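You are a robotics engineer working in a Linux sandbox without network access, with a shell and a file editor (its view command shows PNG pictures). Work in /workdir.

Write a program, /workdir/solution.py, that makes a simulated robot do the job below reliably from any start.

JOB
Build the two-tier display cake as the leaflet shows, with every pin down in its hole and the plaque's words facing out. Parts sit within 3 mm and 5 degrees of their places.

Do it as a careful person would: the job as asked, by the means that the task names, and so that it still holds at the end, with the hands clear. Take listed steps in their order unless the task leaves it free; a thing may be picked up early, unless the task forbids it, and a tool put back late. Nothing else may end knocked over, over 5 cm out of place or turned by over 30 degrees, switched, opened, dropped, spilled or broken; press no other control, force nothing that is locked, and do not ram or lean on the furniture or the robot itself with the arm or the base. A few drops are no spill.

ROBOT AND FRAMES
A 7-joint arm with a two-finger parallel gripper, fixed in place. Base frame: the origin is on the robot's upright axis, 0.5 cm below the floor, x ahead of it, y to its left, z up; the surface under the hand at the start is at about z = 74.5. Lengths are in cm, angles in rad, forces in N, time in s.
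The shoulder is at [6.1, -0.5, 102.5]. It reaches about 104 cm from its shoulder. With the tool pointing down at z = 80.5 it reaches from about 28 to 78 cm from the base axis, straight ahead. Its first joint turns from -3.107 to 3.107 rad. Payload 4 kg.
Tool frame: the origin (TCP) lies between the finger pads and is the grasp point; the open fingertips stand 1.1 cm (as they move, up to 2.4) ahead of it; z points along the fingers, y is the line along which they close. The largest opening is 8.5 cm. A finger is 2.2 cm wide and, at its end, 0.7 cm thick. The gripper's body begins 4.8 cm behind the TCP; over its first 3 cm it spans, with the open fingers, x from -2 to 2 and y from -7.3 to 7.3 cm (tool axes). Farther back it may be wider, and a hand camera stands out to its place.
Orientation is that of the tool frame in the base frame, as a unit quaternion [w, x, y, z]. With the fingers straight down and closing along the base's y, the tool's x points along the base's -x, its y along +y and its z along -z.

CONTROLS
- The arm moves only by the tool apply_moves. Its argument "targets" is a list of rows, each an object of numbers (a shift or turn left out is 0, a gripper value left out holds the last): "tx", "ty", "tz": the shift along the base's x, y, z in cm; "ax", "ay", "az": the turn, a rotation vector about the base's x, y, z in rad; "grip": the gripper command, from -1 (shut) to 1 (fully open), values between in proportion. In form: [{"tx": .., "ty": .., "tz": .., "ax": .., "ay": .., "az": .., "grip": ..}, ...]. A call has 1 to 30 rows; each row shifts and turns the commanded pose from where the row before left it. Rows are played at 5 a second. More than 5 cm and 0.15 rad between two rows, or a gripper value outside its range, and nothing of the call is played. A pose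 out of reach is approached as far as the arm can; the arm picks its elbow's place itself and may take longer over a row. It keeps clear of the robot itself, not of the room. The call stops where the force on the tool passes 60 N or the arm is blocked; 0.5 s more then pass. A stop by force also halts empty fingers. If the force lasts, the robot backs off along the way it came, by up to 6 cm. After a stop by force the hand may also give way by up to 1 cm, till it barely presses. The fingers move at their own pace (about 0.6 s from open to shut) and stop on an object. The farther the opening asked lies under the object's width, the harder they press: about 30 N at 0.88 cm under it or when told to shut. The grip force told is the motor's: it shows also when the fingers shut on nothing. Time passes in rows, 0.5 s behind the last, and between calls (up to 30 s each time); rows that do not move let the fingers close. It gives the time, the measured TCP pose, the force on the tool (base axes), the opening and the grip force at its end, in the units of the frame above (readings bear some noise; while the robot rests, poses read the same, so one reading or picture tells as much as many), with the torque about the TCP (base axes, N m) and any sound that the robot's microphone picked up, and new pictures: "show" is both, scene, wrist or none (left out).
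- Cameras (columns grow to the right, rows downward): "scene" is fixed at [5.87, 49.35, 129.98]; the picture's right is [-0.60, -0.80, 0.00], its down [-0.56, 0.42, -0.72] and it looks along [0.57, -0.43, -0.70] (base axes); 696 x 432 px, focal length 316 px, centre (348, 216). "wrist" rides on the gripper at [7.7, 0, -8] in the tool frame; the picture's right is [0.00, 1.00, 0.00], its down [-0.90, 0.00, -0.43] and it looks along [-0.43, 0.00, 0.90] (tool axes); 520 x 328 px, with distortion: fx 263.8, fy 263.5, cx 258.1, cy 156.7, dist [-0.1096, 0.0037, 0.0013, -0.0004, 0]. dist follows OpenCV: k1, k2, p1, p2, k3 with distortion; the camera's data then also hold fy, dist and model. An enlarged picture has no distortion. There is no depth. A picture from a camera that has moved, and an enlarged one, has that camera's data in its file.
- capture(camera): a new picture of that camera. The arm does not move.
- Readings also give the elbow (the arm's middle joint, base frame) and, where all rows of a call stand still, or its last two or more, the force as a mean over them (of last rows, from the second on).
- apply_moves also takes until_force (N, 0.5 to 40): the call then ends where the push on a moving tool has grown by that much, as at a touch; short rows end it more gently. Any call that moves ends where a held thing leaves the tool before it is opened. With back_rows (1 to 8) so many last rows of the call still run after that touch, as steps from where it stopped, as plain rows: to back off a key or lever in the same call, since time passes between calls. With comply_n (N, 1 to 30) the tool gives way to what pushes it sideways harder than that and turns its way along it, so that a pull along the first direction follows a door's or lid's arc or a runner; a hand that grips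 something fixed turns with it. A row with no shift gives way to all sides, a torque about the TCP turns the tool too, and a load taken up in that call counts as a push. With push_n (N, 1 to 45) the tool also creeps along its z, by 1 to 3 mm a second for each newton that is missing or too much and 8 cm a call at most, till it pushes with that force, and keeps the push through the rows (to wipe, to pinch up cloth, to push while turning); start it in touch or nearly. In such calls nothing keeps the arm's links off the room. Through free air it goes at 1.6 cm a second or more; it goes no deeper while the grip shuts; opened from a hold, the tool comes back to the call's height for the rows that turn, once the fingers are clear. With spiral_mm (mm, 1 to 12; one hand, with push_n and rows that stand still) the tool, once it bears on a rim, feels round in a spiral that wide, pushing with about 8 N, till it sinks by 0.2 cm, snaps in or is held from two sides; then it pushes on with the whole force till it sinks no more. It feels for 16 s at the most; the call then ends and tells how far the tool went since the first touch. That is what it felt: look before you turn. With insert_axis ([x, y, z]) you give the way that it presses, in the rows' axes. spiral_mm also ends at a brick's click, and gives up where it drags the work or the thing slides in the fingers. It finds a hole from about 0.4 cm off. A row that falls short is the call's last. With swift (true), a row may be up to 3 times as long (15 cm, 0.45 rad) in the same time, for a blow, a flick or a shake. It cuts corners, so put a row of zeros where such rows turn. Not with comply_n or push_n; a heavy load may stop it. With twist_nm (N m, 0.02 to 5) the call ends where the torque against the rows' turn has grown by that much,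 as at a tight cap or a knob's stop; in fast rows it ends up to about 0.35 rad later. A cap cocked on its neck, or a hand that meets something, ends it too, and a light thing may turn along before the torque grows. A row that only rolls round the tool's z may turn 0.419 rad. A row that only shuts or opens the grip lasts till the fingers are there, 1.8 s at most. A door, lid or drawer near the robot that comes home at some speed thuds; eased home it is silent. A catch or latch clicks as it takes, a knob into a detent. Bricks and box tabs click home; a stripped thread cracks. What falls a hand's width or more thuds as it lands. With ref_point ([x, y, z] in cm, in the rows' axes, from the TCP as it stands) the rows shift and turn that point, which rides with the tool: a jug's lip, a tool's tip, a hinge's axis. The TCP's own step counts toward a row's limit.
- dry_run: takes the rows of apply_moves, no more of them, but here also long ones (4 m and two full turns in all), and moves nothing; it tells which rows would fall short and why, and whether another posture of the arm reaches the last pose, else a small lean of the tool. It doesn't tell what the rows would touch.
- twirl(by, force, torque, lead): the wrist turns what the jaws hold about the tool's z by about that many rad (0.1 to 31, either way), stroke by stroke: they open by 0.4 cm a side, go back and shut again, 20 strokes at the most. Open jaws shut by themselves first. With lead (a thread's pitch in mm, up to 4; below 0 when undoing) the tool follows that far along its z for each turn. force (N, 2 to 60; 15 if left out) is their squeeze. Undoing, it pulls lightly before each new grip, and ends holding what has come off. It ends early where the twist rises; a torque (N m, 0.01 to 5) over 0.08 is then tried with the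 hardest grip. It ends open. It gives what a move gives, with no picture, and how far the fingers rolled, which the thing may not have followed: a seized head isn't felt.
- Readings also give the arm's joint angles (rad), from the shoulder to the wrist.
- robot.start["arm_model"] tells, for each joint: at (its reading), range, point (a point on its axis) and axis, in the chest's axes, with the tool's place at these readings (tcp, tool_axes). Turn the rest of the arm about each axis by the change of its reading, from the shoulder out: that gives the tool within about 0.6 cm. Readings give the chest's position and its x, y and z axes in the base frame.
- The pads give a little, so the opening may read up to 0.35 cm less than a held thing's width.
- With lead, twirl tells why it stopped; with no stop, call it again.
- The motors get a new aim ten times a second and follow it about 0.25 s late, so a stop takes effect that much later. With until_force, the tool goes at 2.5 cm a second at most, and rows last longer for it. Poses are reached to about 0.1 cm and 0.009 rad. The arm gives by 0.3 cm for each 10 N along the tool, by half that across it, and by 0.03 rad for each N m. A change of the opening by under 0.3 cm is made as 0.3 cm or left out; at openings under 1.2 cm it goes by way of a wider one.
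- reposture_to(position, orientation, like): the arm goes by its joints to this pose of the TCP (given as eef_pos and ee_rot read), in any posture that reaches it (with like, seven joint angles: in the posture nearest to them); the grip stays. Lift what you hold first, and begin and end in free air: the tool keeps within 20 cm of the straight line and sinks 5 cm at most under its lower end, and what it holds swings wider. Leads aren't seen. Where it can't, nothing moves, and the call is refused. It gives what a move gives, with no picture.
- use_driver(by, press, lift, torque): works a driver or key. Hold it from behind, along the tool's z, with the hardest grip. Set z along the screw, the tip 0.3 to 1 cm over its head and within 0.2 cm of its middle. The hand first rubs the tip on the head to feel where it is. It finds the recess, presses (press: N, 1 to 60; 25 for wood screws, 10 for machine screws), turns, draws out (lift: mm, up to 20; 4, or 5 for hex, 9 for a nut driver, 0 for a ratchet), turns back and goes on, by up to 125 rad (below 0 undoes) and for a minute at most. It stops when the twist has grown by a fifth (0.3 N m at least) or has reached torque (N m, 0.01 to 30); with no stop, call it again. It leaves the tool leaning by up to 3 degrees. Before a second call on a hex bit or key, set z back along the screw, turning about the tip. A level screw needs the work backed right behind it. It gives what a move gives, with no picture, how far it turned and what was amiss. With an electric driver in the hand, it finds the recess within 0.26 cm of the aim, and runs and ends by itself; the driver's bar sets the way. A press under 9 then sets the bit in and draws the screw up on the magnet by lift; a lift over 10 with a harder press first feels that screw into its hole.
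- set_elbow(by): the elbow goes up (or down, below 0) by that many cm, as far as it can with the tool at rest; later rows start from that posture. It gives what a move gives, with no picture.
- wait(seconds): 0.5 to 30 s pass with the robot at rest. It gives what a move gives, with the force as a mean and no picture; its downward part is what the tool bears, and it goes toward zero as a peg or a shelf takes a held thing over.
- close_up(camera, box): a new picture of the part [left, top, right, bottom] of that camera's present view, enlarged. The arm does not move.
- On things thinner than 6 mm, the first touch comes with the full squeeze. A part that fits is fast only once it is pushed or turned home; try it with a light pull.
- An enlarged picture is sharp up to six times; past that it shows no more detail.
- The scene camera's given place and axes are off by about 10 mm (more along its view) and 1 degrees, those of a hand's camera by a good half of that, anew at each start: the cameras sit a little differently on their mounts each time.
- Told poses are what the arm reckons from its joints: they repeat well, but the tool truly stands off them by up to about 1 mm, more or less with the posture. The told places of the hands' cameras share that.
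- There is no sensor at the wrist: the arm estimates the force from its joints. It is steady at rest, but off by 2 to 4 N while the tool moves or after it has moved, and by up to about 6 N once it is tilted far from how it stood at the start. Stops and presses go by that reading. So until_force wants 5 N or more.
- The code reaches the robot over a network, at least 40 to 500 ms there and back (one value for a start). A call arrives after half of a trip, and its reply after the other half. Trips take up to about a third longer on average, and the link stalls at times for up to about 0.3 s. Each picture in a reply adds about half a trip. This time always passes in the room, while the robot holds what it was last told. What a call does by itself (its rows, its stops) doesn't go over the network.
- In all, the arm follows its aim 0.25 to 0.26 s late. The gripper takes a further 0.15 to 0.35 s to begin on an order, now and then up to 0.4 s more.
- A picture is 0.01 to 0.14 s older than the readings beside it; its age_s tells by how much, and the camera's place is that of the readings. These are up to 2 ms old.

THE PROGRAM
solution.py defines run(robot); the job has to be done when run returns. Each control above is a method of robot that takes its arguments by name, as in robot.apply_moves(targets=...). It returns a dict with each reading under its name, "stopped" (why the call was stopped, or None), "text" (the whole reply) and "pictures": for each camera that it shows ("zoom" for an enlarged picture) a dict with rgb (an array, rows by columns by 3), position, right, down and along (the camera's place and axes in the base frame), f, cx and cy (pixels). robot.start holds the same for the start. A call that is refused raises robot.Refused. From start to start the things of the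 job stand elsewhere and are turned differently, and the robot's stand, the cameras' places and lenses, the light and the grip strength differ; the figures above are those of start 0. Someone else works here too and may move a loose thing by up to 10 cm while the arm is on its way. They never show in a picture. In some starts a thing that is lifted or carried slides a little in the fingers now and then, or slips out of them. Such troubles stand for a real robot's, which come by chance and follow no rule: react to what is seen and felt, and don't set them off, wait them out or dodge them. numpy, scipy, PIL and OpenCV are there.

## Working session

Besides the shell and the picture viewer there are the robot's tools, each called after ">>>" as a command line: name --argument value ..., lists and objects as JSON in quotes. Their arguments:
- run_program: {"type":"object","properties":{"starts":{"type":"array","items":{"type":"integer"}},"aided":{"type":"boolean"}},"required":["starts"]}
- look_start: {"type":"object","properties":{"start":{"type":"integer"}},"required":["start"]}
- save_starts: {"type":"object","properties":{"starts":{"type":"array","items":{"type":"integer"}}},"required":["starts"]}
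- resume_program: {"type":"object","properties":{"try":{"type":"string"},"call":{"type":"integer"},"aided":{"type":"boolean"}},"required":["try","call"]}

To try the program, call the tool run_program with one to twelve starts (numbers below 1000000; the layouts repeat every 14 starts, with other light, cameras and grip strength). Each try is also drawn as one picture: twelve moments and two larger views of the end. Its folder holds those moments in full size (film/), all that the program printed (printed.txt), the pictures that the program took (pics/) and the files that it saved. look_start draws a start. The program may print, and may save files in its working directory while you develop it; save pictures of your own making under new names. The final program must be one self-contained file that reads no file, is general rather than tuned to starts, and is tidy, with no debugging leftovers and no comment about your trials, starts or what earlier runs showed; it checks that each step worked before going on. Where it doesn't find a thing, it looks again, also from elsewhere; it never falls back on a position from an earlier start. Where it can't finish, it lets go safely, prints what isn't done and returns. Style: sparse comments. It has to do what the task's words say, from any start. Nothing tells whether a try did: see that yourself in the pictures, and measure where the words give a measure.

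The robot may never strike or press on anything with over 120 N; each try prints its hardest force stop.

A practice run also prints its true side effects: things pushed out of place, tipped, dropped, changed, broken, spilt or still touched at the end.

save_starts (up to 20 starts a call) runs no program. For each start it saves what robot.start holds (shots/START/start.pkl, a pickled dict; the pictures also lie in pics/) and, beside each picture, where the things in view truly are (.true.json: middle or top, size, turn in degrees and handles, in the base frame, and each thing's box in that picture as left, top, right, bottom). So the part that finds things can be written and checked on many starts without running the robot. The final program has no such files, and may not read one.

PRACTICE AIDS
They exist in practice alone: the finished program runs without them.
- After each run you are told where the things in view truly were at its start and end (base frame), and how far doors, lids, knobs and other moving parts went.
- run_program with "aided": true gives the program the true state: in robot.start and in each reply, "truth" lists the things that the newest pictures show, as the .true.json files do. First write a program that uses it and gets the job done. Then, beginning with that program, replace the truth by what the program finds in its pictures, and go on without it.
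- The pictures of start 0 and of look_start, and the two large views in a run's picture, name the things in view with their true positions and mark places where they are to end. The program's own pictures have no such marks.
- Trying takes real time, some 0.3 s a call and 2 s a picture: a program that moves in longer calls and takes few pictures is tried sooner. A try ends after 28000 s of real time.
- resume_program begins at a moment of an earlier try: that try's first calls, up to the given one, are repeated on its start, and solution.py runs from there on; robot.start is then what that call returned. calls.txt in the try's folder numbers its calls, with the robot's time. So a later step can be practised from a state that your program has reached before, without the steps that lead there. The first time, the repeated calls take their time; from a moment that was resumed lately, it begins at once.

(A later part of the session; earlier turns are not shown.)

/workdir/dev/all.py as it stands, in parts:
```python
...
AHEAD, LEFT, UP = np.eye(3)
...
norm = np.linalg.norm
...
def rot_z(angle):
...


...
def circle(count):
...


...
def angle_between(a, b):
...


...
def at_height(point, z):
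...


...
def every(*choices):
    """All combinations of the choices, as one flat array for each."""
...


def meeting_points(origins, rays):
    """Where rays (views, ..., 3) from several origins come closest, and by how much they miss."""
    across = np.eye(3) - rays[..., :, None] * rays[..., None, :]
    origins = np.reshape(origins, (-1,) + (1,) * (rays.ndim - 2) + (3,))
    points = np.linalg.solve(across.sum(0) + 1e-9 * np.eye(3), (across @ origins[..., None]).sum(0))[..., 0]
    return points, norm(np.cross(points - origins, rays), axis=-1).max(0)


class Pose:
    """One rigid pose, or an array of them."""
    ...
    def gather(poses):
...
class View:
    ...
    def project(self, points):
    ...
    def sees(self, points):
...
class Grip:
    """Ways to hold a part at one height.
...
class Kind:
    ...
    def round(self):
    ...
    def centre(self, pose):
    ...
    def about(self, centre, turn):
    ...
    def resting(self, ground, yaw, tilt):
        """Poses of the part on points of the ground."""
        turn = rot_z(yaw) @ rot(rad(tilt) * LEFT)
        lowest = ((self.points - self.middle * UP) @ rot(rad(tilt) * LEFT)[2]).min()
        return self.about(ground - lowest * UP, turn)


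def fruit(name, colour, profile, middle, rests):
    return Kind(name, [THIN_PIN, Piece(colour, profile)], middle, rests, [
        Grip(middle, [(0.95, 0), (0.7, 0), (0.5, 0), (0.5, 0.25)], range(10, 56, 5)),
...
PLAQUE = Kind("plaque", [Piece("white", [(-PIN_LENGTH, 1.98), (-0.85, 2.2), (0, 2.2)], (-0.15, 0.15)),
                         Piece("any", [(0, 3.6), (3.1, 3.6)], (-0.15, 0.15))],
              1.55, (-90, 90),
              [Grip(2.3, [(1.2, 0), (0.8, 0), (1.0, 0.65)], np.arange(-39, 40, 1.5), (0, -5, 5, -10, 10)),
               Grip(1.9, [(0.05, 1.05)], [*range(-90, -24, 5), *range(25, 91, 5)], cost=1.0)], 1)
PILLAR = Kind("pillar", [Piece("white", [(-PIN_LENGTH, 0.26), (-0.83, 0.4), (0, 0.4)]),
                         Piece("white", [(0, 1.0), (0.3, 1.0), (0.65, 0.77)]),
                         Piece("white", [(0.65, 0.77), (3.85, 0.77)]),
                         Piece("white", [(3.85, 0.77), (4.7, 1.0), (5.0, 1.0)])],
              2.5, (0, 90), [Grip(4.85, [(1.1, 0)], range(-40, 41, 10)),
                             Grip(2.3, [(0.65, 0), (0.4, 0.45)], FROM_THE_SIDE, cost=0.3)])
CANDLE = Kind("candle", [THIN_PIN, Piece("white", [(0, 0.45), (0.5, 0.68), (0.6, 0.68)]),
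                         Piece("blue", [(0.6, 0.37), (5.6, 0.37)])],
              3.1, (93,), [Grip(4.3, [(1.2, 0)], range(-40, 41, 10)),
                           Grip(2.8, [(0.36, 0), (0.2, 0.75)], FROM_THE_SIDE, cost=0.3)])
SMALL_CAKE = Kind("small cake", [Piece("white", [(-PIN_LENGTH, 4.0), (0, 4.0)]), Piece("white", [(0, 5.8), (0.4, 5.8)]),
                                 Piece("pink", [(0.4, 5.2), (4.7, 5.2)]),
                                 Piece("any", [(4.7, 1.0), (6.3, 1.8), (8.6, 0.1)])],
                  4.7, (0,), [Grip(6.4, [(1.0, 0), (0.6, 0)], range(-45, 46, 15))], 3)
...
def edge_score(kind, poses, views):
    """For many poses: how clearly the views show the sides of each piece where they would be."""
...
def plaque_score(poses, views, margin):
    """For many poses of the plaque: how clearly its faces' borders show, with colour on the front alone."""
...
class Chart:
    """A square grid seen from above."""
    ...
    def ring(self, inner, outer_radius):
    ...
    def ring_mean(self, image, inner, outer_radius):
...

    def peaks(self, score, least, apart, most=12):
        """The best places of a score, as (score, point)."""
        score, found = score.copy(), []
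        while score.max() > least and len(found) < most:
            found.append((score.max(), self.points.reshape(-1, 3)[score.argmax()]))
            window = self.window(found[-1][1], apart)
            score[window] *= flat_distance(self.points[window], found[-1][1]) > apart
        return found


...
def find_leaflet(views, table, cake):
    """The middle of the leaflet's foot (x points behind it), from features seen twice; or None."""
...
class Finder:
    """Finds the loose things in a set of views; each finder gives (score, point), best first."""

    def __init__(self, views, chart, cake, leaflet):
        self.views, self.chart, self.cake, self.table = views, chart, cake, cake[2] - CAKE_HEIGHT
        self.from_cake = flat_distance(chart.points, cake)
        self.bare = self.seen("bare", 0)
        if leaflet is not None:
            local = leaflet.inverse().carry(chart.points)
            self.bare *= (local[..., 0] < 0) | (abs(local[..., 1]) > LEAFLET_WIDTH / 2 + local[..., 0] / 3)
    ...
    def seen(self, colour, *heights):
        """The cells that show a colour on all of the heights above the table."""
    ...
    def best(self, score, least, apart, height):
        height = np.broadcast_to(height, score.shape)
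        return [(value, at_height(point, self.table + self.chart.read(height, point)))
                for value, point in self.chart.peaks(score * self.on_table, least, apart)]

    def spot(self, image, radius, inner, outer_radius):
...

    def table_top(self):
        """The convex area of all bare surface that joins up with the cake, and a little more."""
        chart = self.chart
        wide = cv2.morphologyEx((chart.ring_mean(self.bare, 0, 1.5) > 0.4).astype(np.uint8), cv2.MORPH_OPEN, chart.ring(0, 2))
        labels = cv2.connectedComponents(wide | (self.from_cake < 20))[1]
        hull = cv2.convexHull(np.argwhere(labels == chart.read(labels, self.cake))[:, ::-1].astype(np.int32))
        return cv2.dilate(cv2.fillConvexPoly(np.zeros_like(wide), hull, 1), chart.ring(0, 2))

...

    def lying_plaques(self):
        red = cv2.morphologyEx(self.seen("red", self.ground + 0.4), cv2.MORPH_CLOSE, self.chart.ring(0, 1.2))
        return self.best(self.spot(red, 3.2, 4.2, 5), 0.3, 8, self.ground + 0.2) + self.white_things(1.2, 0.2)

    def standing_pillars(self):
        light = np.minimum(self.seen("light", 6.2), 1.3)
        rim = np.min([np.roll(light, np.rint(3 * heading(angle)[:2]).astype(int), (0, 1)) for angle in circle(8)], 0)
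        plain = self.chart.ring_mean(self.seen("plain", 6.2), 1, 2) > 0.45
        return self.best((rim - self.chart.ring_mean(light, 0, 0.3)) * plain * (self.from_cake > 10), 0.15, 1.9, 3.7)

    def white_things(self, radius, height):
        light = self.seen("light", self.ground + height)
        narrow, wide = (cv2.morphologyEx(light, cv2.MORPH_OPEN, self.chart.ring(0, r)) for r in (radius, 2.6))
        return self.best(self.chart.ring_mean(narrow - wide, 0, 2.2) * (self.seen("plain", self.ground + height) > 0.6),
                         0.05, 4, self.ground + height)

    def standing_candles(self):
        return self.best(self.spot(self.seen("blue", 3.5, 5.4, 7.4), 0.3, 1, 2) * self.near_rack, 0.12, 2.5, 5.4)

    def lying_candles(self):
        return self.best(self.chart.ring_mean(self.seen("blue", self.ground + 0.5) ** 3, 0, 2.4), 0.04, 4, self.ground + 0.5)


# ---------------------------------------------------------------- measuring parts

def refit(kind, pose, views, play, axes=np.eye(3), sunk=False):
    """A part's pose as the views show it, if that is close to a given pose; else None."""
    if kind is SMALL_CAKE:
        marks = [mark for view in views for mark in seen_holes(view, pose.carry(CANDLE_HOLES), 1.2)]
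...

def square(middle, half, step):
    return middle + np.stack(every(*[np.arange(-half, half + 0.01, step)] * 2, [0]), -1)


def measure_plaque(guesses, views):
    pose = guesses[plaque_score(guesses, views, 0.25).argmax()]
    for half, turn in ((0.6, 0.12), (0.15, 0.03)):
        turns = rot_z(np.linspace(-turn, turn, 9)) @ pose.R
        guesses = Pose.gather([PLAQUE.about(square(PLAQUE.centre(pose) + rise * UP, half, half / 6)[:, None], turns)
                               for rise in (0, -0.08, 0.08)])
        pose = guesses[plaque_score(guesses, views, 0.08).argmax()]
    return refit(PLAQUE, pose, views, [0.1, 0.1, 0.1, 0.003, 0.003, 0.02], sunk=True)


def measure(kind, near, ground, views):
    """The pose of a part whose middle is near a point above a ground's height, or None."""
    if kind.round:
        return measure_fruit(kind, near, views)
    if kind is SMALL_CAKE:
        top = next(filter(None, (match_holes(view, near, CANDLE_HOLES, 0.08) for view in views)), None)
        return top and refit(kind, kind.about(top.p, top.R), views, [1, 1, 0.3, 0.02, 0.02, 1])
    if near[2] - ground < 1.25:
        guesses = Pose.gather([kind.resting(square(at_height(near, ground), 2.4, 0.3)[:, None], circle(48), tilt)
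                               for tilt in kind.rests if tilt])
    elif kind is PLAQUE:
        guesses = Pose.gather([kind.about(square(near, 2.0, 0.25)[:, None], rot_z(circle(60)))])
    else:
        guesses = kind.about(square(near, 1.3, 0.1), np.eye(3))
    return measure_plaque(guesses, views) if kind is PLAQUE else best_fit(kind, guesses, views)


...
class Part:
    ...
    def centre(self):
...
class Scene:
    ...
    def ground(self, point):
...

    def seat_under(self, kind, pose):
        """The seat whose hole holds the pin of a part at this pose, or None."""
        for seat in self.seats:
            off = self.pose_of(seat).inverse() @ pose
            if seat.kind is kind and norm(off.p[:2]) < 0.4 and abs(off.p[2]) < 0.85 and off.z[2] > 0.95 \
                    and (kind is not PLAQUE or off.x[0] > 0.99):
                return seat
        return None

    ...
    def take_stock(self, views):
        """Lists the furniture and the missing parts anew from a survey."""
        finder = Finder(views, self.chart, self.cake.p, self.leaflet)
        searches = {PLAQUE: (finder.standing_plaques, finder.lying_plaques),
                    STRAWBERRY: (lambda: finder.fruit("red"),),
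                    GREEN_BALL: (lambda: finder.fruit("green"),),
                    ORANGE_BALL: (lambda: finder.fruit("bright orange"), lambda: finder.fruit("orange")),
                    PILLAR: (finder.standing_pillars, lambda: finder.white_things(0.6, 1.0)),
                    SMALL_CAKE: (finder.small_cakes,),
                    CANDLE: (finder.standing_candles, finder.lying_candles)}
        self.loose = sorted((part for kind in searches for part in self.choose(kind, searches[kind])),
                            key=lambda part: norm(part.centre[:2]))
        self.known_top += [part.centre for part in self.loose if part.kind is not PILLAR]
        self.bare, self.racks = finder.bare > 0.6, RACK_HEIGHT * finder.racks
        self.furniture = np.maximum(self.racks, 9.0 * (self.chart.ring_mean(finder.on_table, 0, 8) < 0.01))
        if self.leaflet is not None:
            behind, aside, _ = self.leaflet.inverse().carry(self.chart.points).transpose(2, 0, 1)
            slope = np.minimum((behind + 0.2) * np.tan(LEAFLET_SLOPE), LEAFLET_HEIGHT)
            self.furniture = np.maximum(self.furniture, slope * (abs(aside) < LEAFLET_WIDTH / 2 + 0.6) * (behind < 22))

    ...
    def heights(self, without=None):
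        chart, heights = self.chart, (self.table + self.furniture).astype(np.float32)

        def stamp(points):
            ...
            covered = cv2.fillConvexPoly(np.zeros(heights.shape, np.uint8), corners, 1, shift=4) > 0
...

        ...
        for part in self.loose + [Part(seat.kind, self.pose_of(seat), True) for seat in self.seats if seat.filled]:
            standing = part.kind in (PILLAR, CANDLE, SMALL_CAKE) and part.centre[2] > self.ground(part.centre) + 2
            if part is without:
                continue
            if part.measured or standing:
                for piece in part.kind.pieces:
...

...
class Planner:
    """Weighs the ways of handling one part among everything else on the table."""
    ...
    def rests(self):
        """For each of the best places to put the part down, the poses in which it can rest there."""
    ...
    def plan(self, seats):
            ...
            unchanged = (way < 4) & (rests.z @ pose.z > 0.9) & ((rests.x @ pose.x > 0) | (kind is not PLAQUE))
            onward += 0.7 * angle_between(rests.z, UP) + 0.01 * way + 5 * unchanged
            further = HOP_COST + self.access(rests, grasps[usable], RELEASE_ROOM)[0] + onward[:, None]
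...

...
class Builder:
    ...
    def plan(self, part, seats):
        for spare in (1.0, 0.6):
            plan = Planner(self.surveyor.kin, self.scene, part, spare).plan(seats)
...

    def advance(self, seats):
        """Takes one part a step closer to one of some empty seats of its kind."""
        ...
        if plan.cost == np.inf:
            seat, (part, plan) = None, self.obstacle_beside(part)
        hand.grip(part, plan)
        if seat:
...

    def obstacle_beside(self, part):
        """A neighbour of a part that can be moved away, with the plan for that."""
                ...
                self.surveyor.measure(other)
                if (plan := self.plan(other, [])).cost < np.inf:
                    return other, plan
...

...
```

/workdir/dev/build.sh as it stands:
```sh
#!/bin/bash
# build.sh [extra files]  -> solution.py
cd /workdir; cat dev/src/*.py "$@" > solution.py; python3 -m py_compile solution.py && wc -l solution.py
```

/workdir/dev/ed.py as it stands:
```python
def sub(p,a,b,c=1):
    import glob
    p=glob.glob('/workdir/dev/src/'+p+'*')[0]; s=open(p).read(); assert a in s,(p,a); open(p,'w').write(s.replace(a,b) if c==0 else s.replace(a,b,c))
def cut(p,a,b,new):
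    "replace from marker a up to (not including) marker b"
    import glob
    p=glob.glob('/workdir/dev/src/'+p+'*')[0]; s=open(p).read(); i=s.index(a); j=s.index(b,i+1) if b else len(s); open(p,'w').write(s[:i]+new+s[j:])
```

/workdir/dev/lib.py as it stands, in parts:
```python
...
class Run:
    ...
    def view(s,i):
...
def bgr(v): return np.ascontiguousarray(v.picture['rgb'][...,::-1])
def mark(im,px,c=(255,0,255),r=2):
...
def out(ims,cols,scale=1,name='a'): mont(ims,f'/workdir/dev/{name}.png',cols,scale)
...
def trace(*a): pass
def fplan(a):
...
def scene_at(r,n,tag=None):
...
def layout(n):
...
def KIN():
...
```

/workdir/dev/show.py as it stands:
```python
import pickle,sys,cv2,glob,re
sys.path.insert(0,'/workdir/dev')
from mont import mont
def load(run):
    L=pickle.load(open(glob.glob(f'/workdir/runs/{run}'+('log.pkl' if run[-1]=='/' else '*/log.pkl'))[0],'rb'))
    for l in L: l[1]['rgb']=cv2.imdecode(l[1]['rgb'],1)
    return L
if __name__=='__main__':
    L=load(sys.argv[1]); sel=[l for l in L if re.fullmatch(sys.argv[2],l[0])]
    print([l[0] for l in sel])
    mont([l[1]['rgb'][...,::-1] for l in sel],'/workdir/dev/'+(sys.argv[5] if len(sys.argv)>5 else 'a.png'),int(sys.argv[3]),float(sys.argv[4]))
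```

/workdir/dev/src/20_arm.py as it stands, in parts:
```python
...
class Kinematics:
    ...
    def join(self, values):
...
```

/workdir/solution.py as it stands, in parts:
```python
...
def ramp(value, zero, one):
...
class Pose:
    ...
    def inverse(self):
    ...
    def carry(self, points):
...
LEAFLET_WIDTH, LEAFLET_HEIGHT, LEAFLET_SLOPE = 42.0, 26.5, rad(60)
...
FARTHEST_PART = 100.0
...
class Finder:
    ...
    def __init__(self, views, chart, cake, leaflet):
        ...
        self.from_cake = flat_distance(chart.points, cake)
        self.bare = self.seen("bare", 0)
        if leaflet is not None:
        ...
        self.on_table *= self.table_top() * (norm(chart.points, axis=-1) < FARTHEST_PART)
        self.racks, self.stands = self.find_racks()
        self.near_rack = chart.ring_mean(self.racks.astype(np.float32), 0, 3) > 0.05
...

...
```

```bash
cd /workdir/dev && python3 - <<'E'
from ed import *
sub('80_','onward += 0.7 * angle_between(rests.z, UP) + 0.01 * way + 5 * unchanged','onward += np.where(unchanged, np.inf, 0.7 * angle_between(rests.z, UP) + 0.01 * way)')
cut('90_','''        for spare in (1.0, 0.6):''','''    def advance''','''        plan = Planner(self.surveyor.kin, self.scene, part).plan(seats)
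        if plan.cost > 8:
            tight = Planner(self.surveyor.kin, self.scene, part, spare=0.6).plan(seats)
            plan = tight if tight.cost + 3 < plan.cost else plan
        trace("plan", plan)
        return plan

''')
E
cat > t2.py <<'E'
from lib import *
kin=KIN()
for n in (34,):
    sc=layout(n); part=[p for p in sc.loose if p.kind is PLAQUE][0]; sc.plaque_stand=part.pose
    for sp in (1,.6): t=time.time(); print(n,sp,fplan(Planner(kin,sc,part,sp).plan(sc.seats[:1])),time.time()-t)
    part.pose=part.pose@Pose(R=rot_z(np.pi))
    for sp in (1,.6): t=time.time(); print(n,sp,fplan(Planner(kin,sc,part,sp).plan(sc.seats[:1])),time.time()-t)
r=Run('018_start29'); sc,s=scene_at(r,41)
print([(p.kind.name[:4],p.centre) for p in sc.loose if p.kind is PILLAR])
V=[r.view(i) for i in range(2,18)]; f=Finder(V,sc.chart,sc.cake.p,sc.leaflet); print(f.standing_pillars()[:5]); print(f.white_things(.6,1.)[:6])
pt=np.array([7.9,-63.8,sc.table+1]); W=[v for v in V if v.sees(pt[None])[0]]; print(len(W),[t for v in W[:1] for t in v.truth if 'pillar' in t['name']])
out([mark(bgr(v),v.project(np.array([p for _,p in f.white_things(.6,1.)[:6]])),r=4) for v in W[:2]+[V[3],V[14]]],2)
E
cd ..; python3 dev/t2.py
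```

```text
34 1 cost 10.42 lean 5 gamma 2 skew -5 gc 0.09 room 1.3 HOP [68.07 21.94 77.18] tilt 0.0 0.32143616676330566
34 0.6 cost 2.37 lean 10 gamma 10 skew 0 gc 0.00 room 1.3 seat [10.8  0.  -5.6] 0.17625045776367188
34 1 cost 10.42 lean 5 gamma 2 skew -5 gc 0.09 room 1.3 HOP [68.07 21.94 77.18] tilt 0.0 0.237274169921875
34 0.6 cost 1.92 lean 10 gamma -10 skew 0 gc 0.14 room 1.3 seat [10.8  0.  -5.6] 0.17626667022705078
[('pill', array([ 25.1 , -11.2 ,  74.89])), ('pill', array([  8.6 , -67.45,  77.59])), ('pill', array([ 15.35, -73.95,  77.59]))]
[(np.float32(0.4791239), array([  8.6 , -67.45,  77.59])), (np.float32(0.4479701), array([ 15.35, -73.95,  77.59]))]
[(np.float32(0.2992517), array([ 26.1 , -12.95,  74.89])), (np.float32(0.29734027), array([  7.6 , -64.2 ,  74.89])), (np.float32(0.28521815), array([ 50.35, -40.2 ,  82.69])), (np.float32(0.27977145), array([ 46.1 , -30.2 ,  82.69])), (np.float32(0.2560532), array([ -8.15, -43.7 ,  74.89])), (np.float32(0.2366058), array([ 39.35, -39.2 ,  82.69]))]
4 [{'name': 'cake pillar', 'centre': [7.9, -63.8, 74.9], 'size': [2.0, 2.0, 6.2], 'yaw': 122.0, 'tilt': 91, 'foot_top_z': [73.5, 76.2]}, {'name': 'cake pillar', 'centre': [15.2, -73.9, 77.0], 'size': [2.0, 2.0, 6.2], 'yaw': 106.0, 'tilt': 0, 'foot_top_z': [73.9, 80.1]}, {'name': 'cake pillar', 'centre': [8.5, -67.3, 77.0], 'size': [2.0, 2.0, 6.2], 'yaw': 60.0, 'tilt': 0, 'foot_top_z': [73.9, 80.1]}]
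```

View /workdir/dev/a.png

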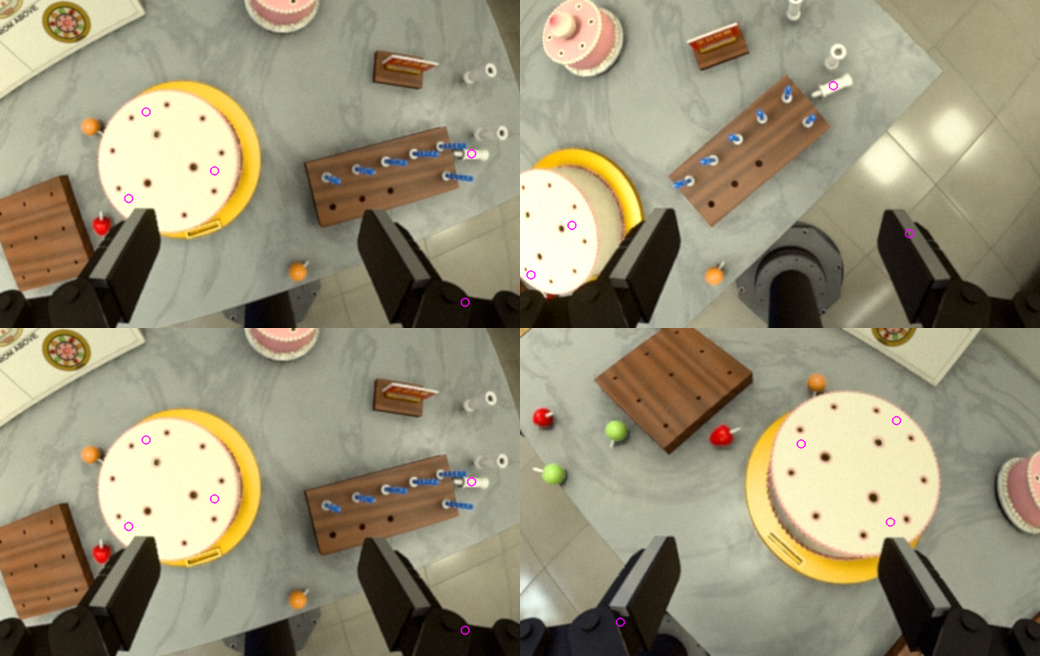

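```bash
cd /workdir/dev && python3 - <<'E'
from ed import *
cut('74_','def square(','def measure_plaque','')
sub('10_','def meeting_points','''def square(middle, half, step):
    return middle + np.stack(every(*[np.arange(-half, half + 0.01, step)] * 2, [0]), -1)


def meeting_points''')
sub('40_','''        return self.about(ground - lowest * UP, turn)
''','''        return self.about(ground - lowest * UP, turn)

    def lying_near(self, ground, reach):
        return Pose.gather([self.resting(square(ground, reach, 0.3)[:, None], circle(48), tilt) for tilt in self.rests if tilt])
''')
cut('74_','        guesses = Pose.gather([kind.resting(square','    elif kind is PLAQUE','''        guesses = kind.lying_near(at_height(near, ground), 2.4)
''')
cut('72_','    def lying_plaques','    def standing_pillars','''    def lying_plaques(self):
        red = cv2.morphologyEx(self.seen("red", self.ground + 0.4), cv2.MORPH_CLOSE, self.chart.ring(0, 1.2))
        return self.outlined(PLAQUE, self.best(self.spot(red, 3.2, 4.2, 5), 0.2, 8, self.ground) + self.white_things(1.2, 0.2))

''')
cut('72_','    def white_things','    def standing_candles','''    def lying_pillars(self):
        return self.outlined(PILLAR, self.white_things(0.4, 1.0))

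''')
cut('72_','    def lying_candles',None,'''    def lying_candles(self):
        blue = self.chart.ring_mean(self.seen("blue", self.ground + 0.5) ** 3, 0, 2.4)
        return self.outlined(CANDLE, self.best(blue, 0.02, 4, self.ground))


''')
sub('72_','''    def table_top(self):''','''    def white_things(self, radius, height):
        light = self.seen("light", self.ground + height)
        narrow, wide = (cv2.morphologyEx(light, cv2.MORPH_OPEN, self.chart.ring(0, r)) for r in (radius, 2.6))
        white = self.seen("white", self.ground + height) > 0.6
        return self.best(self.chart.ring_mean(narrow - wide, 0, 2.2) * white, 0.03, 4, self.ground)

    def outlined(self, kind, finds):
        """Finds on the ground, scored anew by how well the outline of a lying part shows there."""
        scored = []
        for _, point in finds:
            views = sorted((view for view in self.views if view.sees(point[None])[0]), key=lambda view: norm(view.origin - point))
            if views:
                poses = kind.lying_near(point, 1.5)
                score = plaque_score(poses, views[:3], 0.25) / 4 if kind is PLAQUE else edge_score(kind, poses, views[:3])
                scored.append((score.max(), kind.centre(poses[score.argmax()])))
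        return scored

    def table_top(self):''')
sub('72_','self.chart.peaks(score * self.on_table, least, apart)]','self.chart.peaks(score * self.on_table, least, apart, 24)]')
sub('72_','each finder gives (score, point), best first.','each finder gives a list of (score, point).')
sub('50_','least, apart, most=12)','least, apart, most)')
sub('76_','PILLAR: (finder.standing_pillars, lambda: finder.white_things(0.6, 1.0)),','PILLAR: (finder.standing_pillars, finder.lying_pillars),')
sub('76_','key=lambda part: norm(part.centre[:2]))','key=lambda part: (not self.stands(part), norm(part.centre[:2])))')
sub('76_','''    def seat_under(''','''    def stands(self, part):
        return part.kind in (PILLAR, CANDLE, SMALL_CAKE) and part.centre[2] > self.ground(part.centre) + 2

    def seat_under(''')
sub('76_','''            standing = part.kind in (PILLAR, CANDLE, SMALL_CAKE) and part.centre[2] > self.ground(part.centre) + 2
''','')
sub('76_','if part.measured or standing:','if part.measured or self.stands(part):')
sub('40_','''                             Grip(2.3, [(0.65''','''                             Grip(4.85, [(0.5, 0.45)], (-50, -40, -30, 30, 40, 50), cost=0.4),
                             Grip(2.3, [(0.65''')
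sub('90_','self.obstacle_beside(part)\n','self.obstacle_beside(part, seats)\n')
sub('90_','def obstacle_beside(self, part):','def obstacle_beside(self, part, seats):')
sub('90_','self.plan(other, [])','self.plan(other, seats if other.kind is part.kind else [])')
E
cat > t2.py <<'E'
from lib import *
for n,rg in (('018_start29',range(2,18)),('018_start29',range(140,152)),('013_start29',range(2,16)),('018_start30',range(2,18)),('018_start36',range(2,18))):
    r=Run(n); V=[r.view(i) for i in rg]; f=Finder(V,Chart(r.cake.p,72),r.cake.p,find_leaflet(V,r.table,r.cake.p))
    for g in (f.lying_pillars,f.lying_candles,f.lying_plaques,f.standing_candles):
        t=time.time(); x=sorted(g(),key=lambda a:-a[0]); print(n,g.__name__,len(x),round(time.time()-t,1),' '.join(f'{s:.2f}{p.round(0) if i<3 else ""}' for i,(s,p) in enumerate(x[:7])))
E
cd ..; python3 dev/t2.py
```

```text
018_start29 lying_pillars 24 5.0 0.79[  7. -64.  75.] 0.62[ 79. -26.  75.] 0.61[ 70. -41.  75.] 0.55 0.52 0.47 0.47
018_start29 lying_candles 17 1.8 0.46[21. 14. 74.] 0.42[22.  5. 74.] 0.42[ 29. -11.  74.] 0.41 0.41 0.41 0.41
018_start29 lying_plaques 26 11.2 0.61[ 67. -49.  74.] 0.53[ 73. -38.  74.] 0.47[ 83. -20.  74.] 0.44 0.38 0.37 0.37
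018_start29 standing_candles 6 1.8 0.74[ 11. -58.  79.] 0.72[ 14. -61.  79.] 0.71[ 20. -54.  79.] 0.68 0.65 0.63
018_start29 lying_pillars 24 4.4 0.79[  7. -64.  75.] 0.63[ 70. -41.  75.] 0.62[ 79. -26.  75.] 0.51 0.51 0.50 0.50
018_start29 lying_candles 5 0.8 0.40[ 29. -12.  74.] 0.38[ 21. -21.  74.] 0.35[32. -0. 74.] 0.35 0.33
018_start29 lying_plaques 24 8.1 0.60[ 67. -49.  74.] 0.58[ 49. -64.  74.] 0.53[ 73. -38.  74.] 0.41 0.40 0.39 0.38
018_start29 standing_candles 6 1.1 0.76[ 14. -61.  79.] 0.71[ 11. -58.  79.] 0.69[ 26. -47.  79.] 0.66 0.66 0.65
013_start29 lying_pillars 24 4.7 0.74[  7. -64.  75.] 0.58[ 70. -41.  75.] 0.57[ 68. -46.  75.] 0.55 0.45 0.44 0.41
013_start29 lying_candles 15 1.5 0.44[39. 21. 74.] 0.43[33. 13. 74.] 0.41[22.  4. 74.] 0.41 0.40 0.40 0.40
013_start29 lying_plaques 26 10.4 0.57[ 84. -20.  74.] 0.55[ 68. -48.  74.] 0.54[ 67. -50.  74.] 0.53 0.51 0.39 0.39
013_start29 standing_candles 6 1.4 0.77[ 14. -61.  79.] 0.76[ 17. -57.  79.] 0.71[ 11. -58.  79.] 0.68 0.62 0.60
018_start30 lying_pillars 24 5.0 0.58[47. 76. 75.] 0.57[60. 57. 75.] 0.53[44. -9. 75.] 0.51 0.47 0.44 0.41
018_start30 lying_candles 2 0.7 0.36[50. 14. 77.] 0.34[49. 16. 77.]
018_start30 lying_plaques 27 10.9 0.60[28. 53. 74.] 0.50[64. 55. 74.] 0.45[55. 18. 74.] 0.44 0.42 0.39 0.37
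018_start30 standing_candles 6 1.6 0.72[46. 23. 79.] 0.71[50. 15. 79.] 0.68[53.  6. 79.] 0.63 0.62 0.48
018_start36 lying_pillars 24 5.2 0.59[42. 69. 74.] 0.59[57. 58. 74.] 0.50[ 43. -16.  74.] 0.44 0.43 0.40 0.40
018_start36 lying_candles 0 0.6 
018_start36 lying_plaques 27 10.9 0.64[54. 62. 73.] 0.62[15. 62. 73.] 0.51[38. 73. 73.] 0.50 0.47 0.41 0.38
018_start36 standing_candles 6 1.6 0.85[67.  3. 79.] 0.81[64.  7. 79.] 0.80[54. 16. 79.] 0.79 0.79 0.78
```

```bash
cd /workdir/dev && python3 - <<'E'
from ed import *
cut('72_','        self.bare = self.seen("bare", 0)','        self.racks, self.stands','''        self.bare, self.off_leaflet = self.seen("bare", 0), True
        if leaflet is not None:
            behind, aside, _ = leaflet.inverse().carry(chart.points).transpose(2, 0, 1)
            self.bare *= (behind < 0) | (abs(aside) > LEAFLET_WIDTH / 2 + behind / 3)
            self.off_leaflet = (behind < -2) | (abs(aside) > LEAFLET_WIDTH / 2 + 2)
        self.on_table = np.maximum(ramp(chart.ring_mean(self.bare, 0, 7), 0.15, 0.3), self.from_cake < 14)
        self.on_table *= self.table_top() * (norm(chart.points, axis=-1) < FARTHEST_PART)
''')
sub('72_','* white, 0.03, 4','* white * self.off_leaflet, 0.03, 4')
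sub('72_','for _, point in finds:','for blob, point in finds:')
sub('72_','scored.append((score.max(), ','scored.append((score.max() + min(blob, 0.25), ')
E
cd ..; dev/build.sh dev/x_dev.py; python3 -m pyflakes solution.py 2>&1 | head
```

```text
2113 solution.py
python3.13: No module named pyflakes
```

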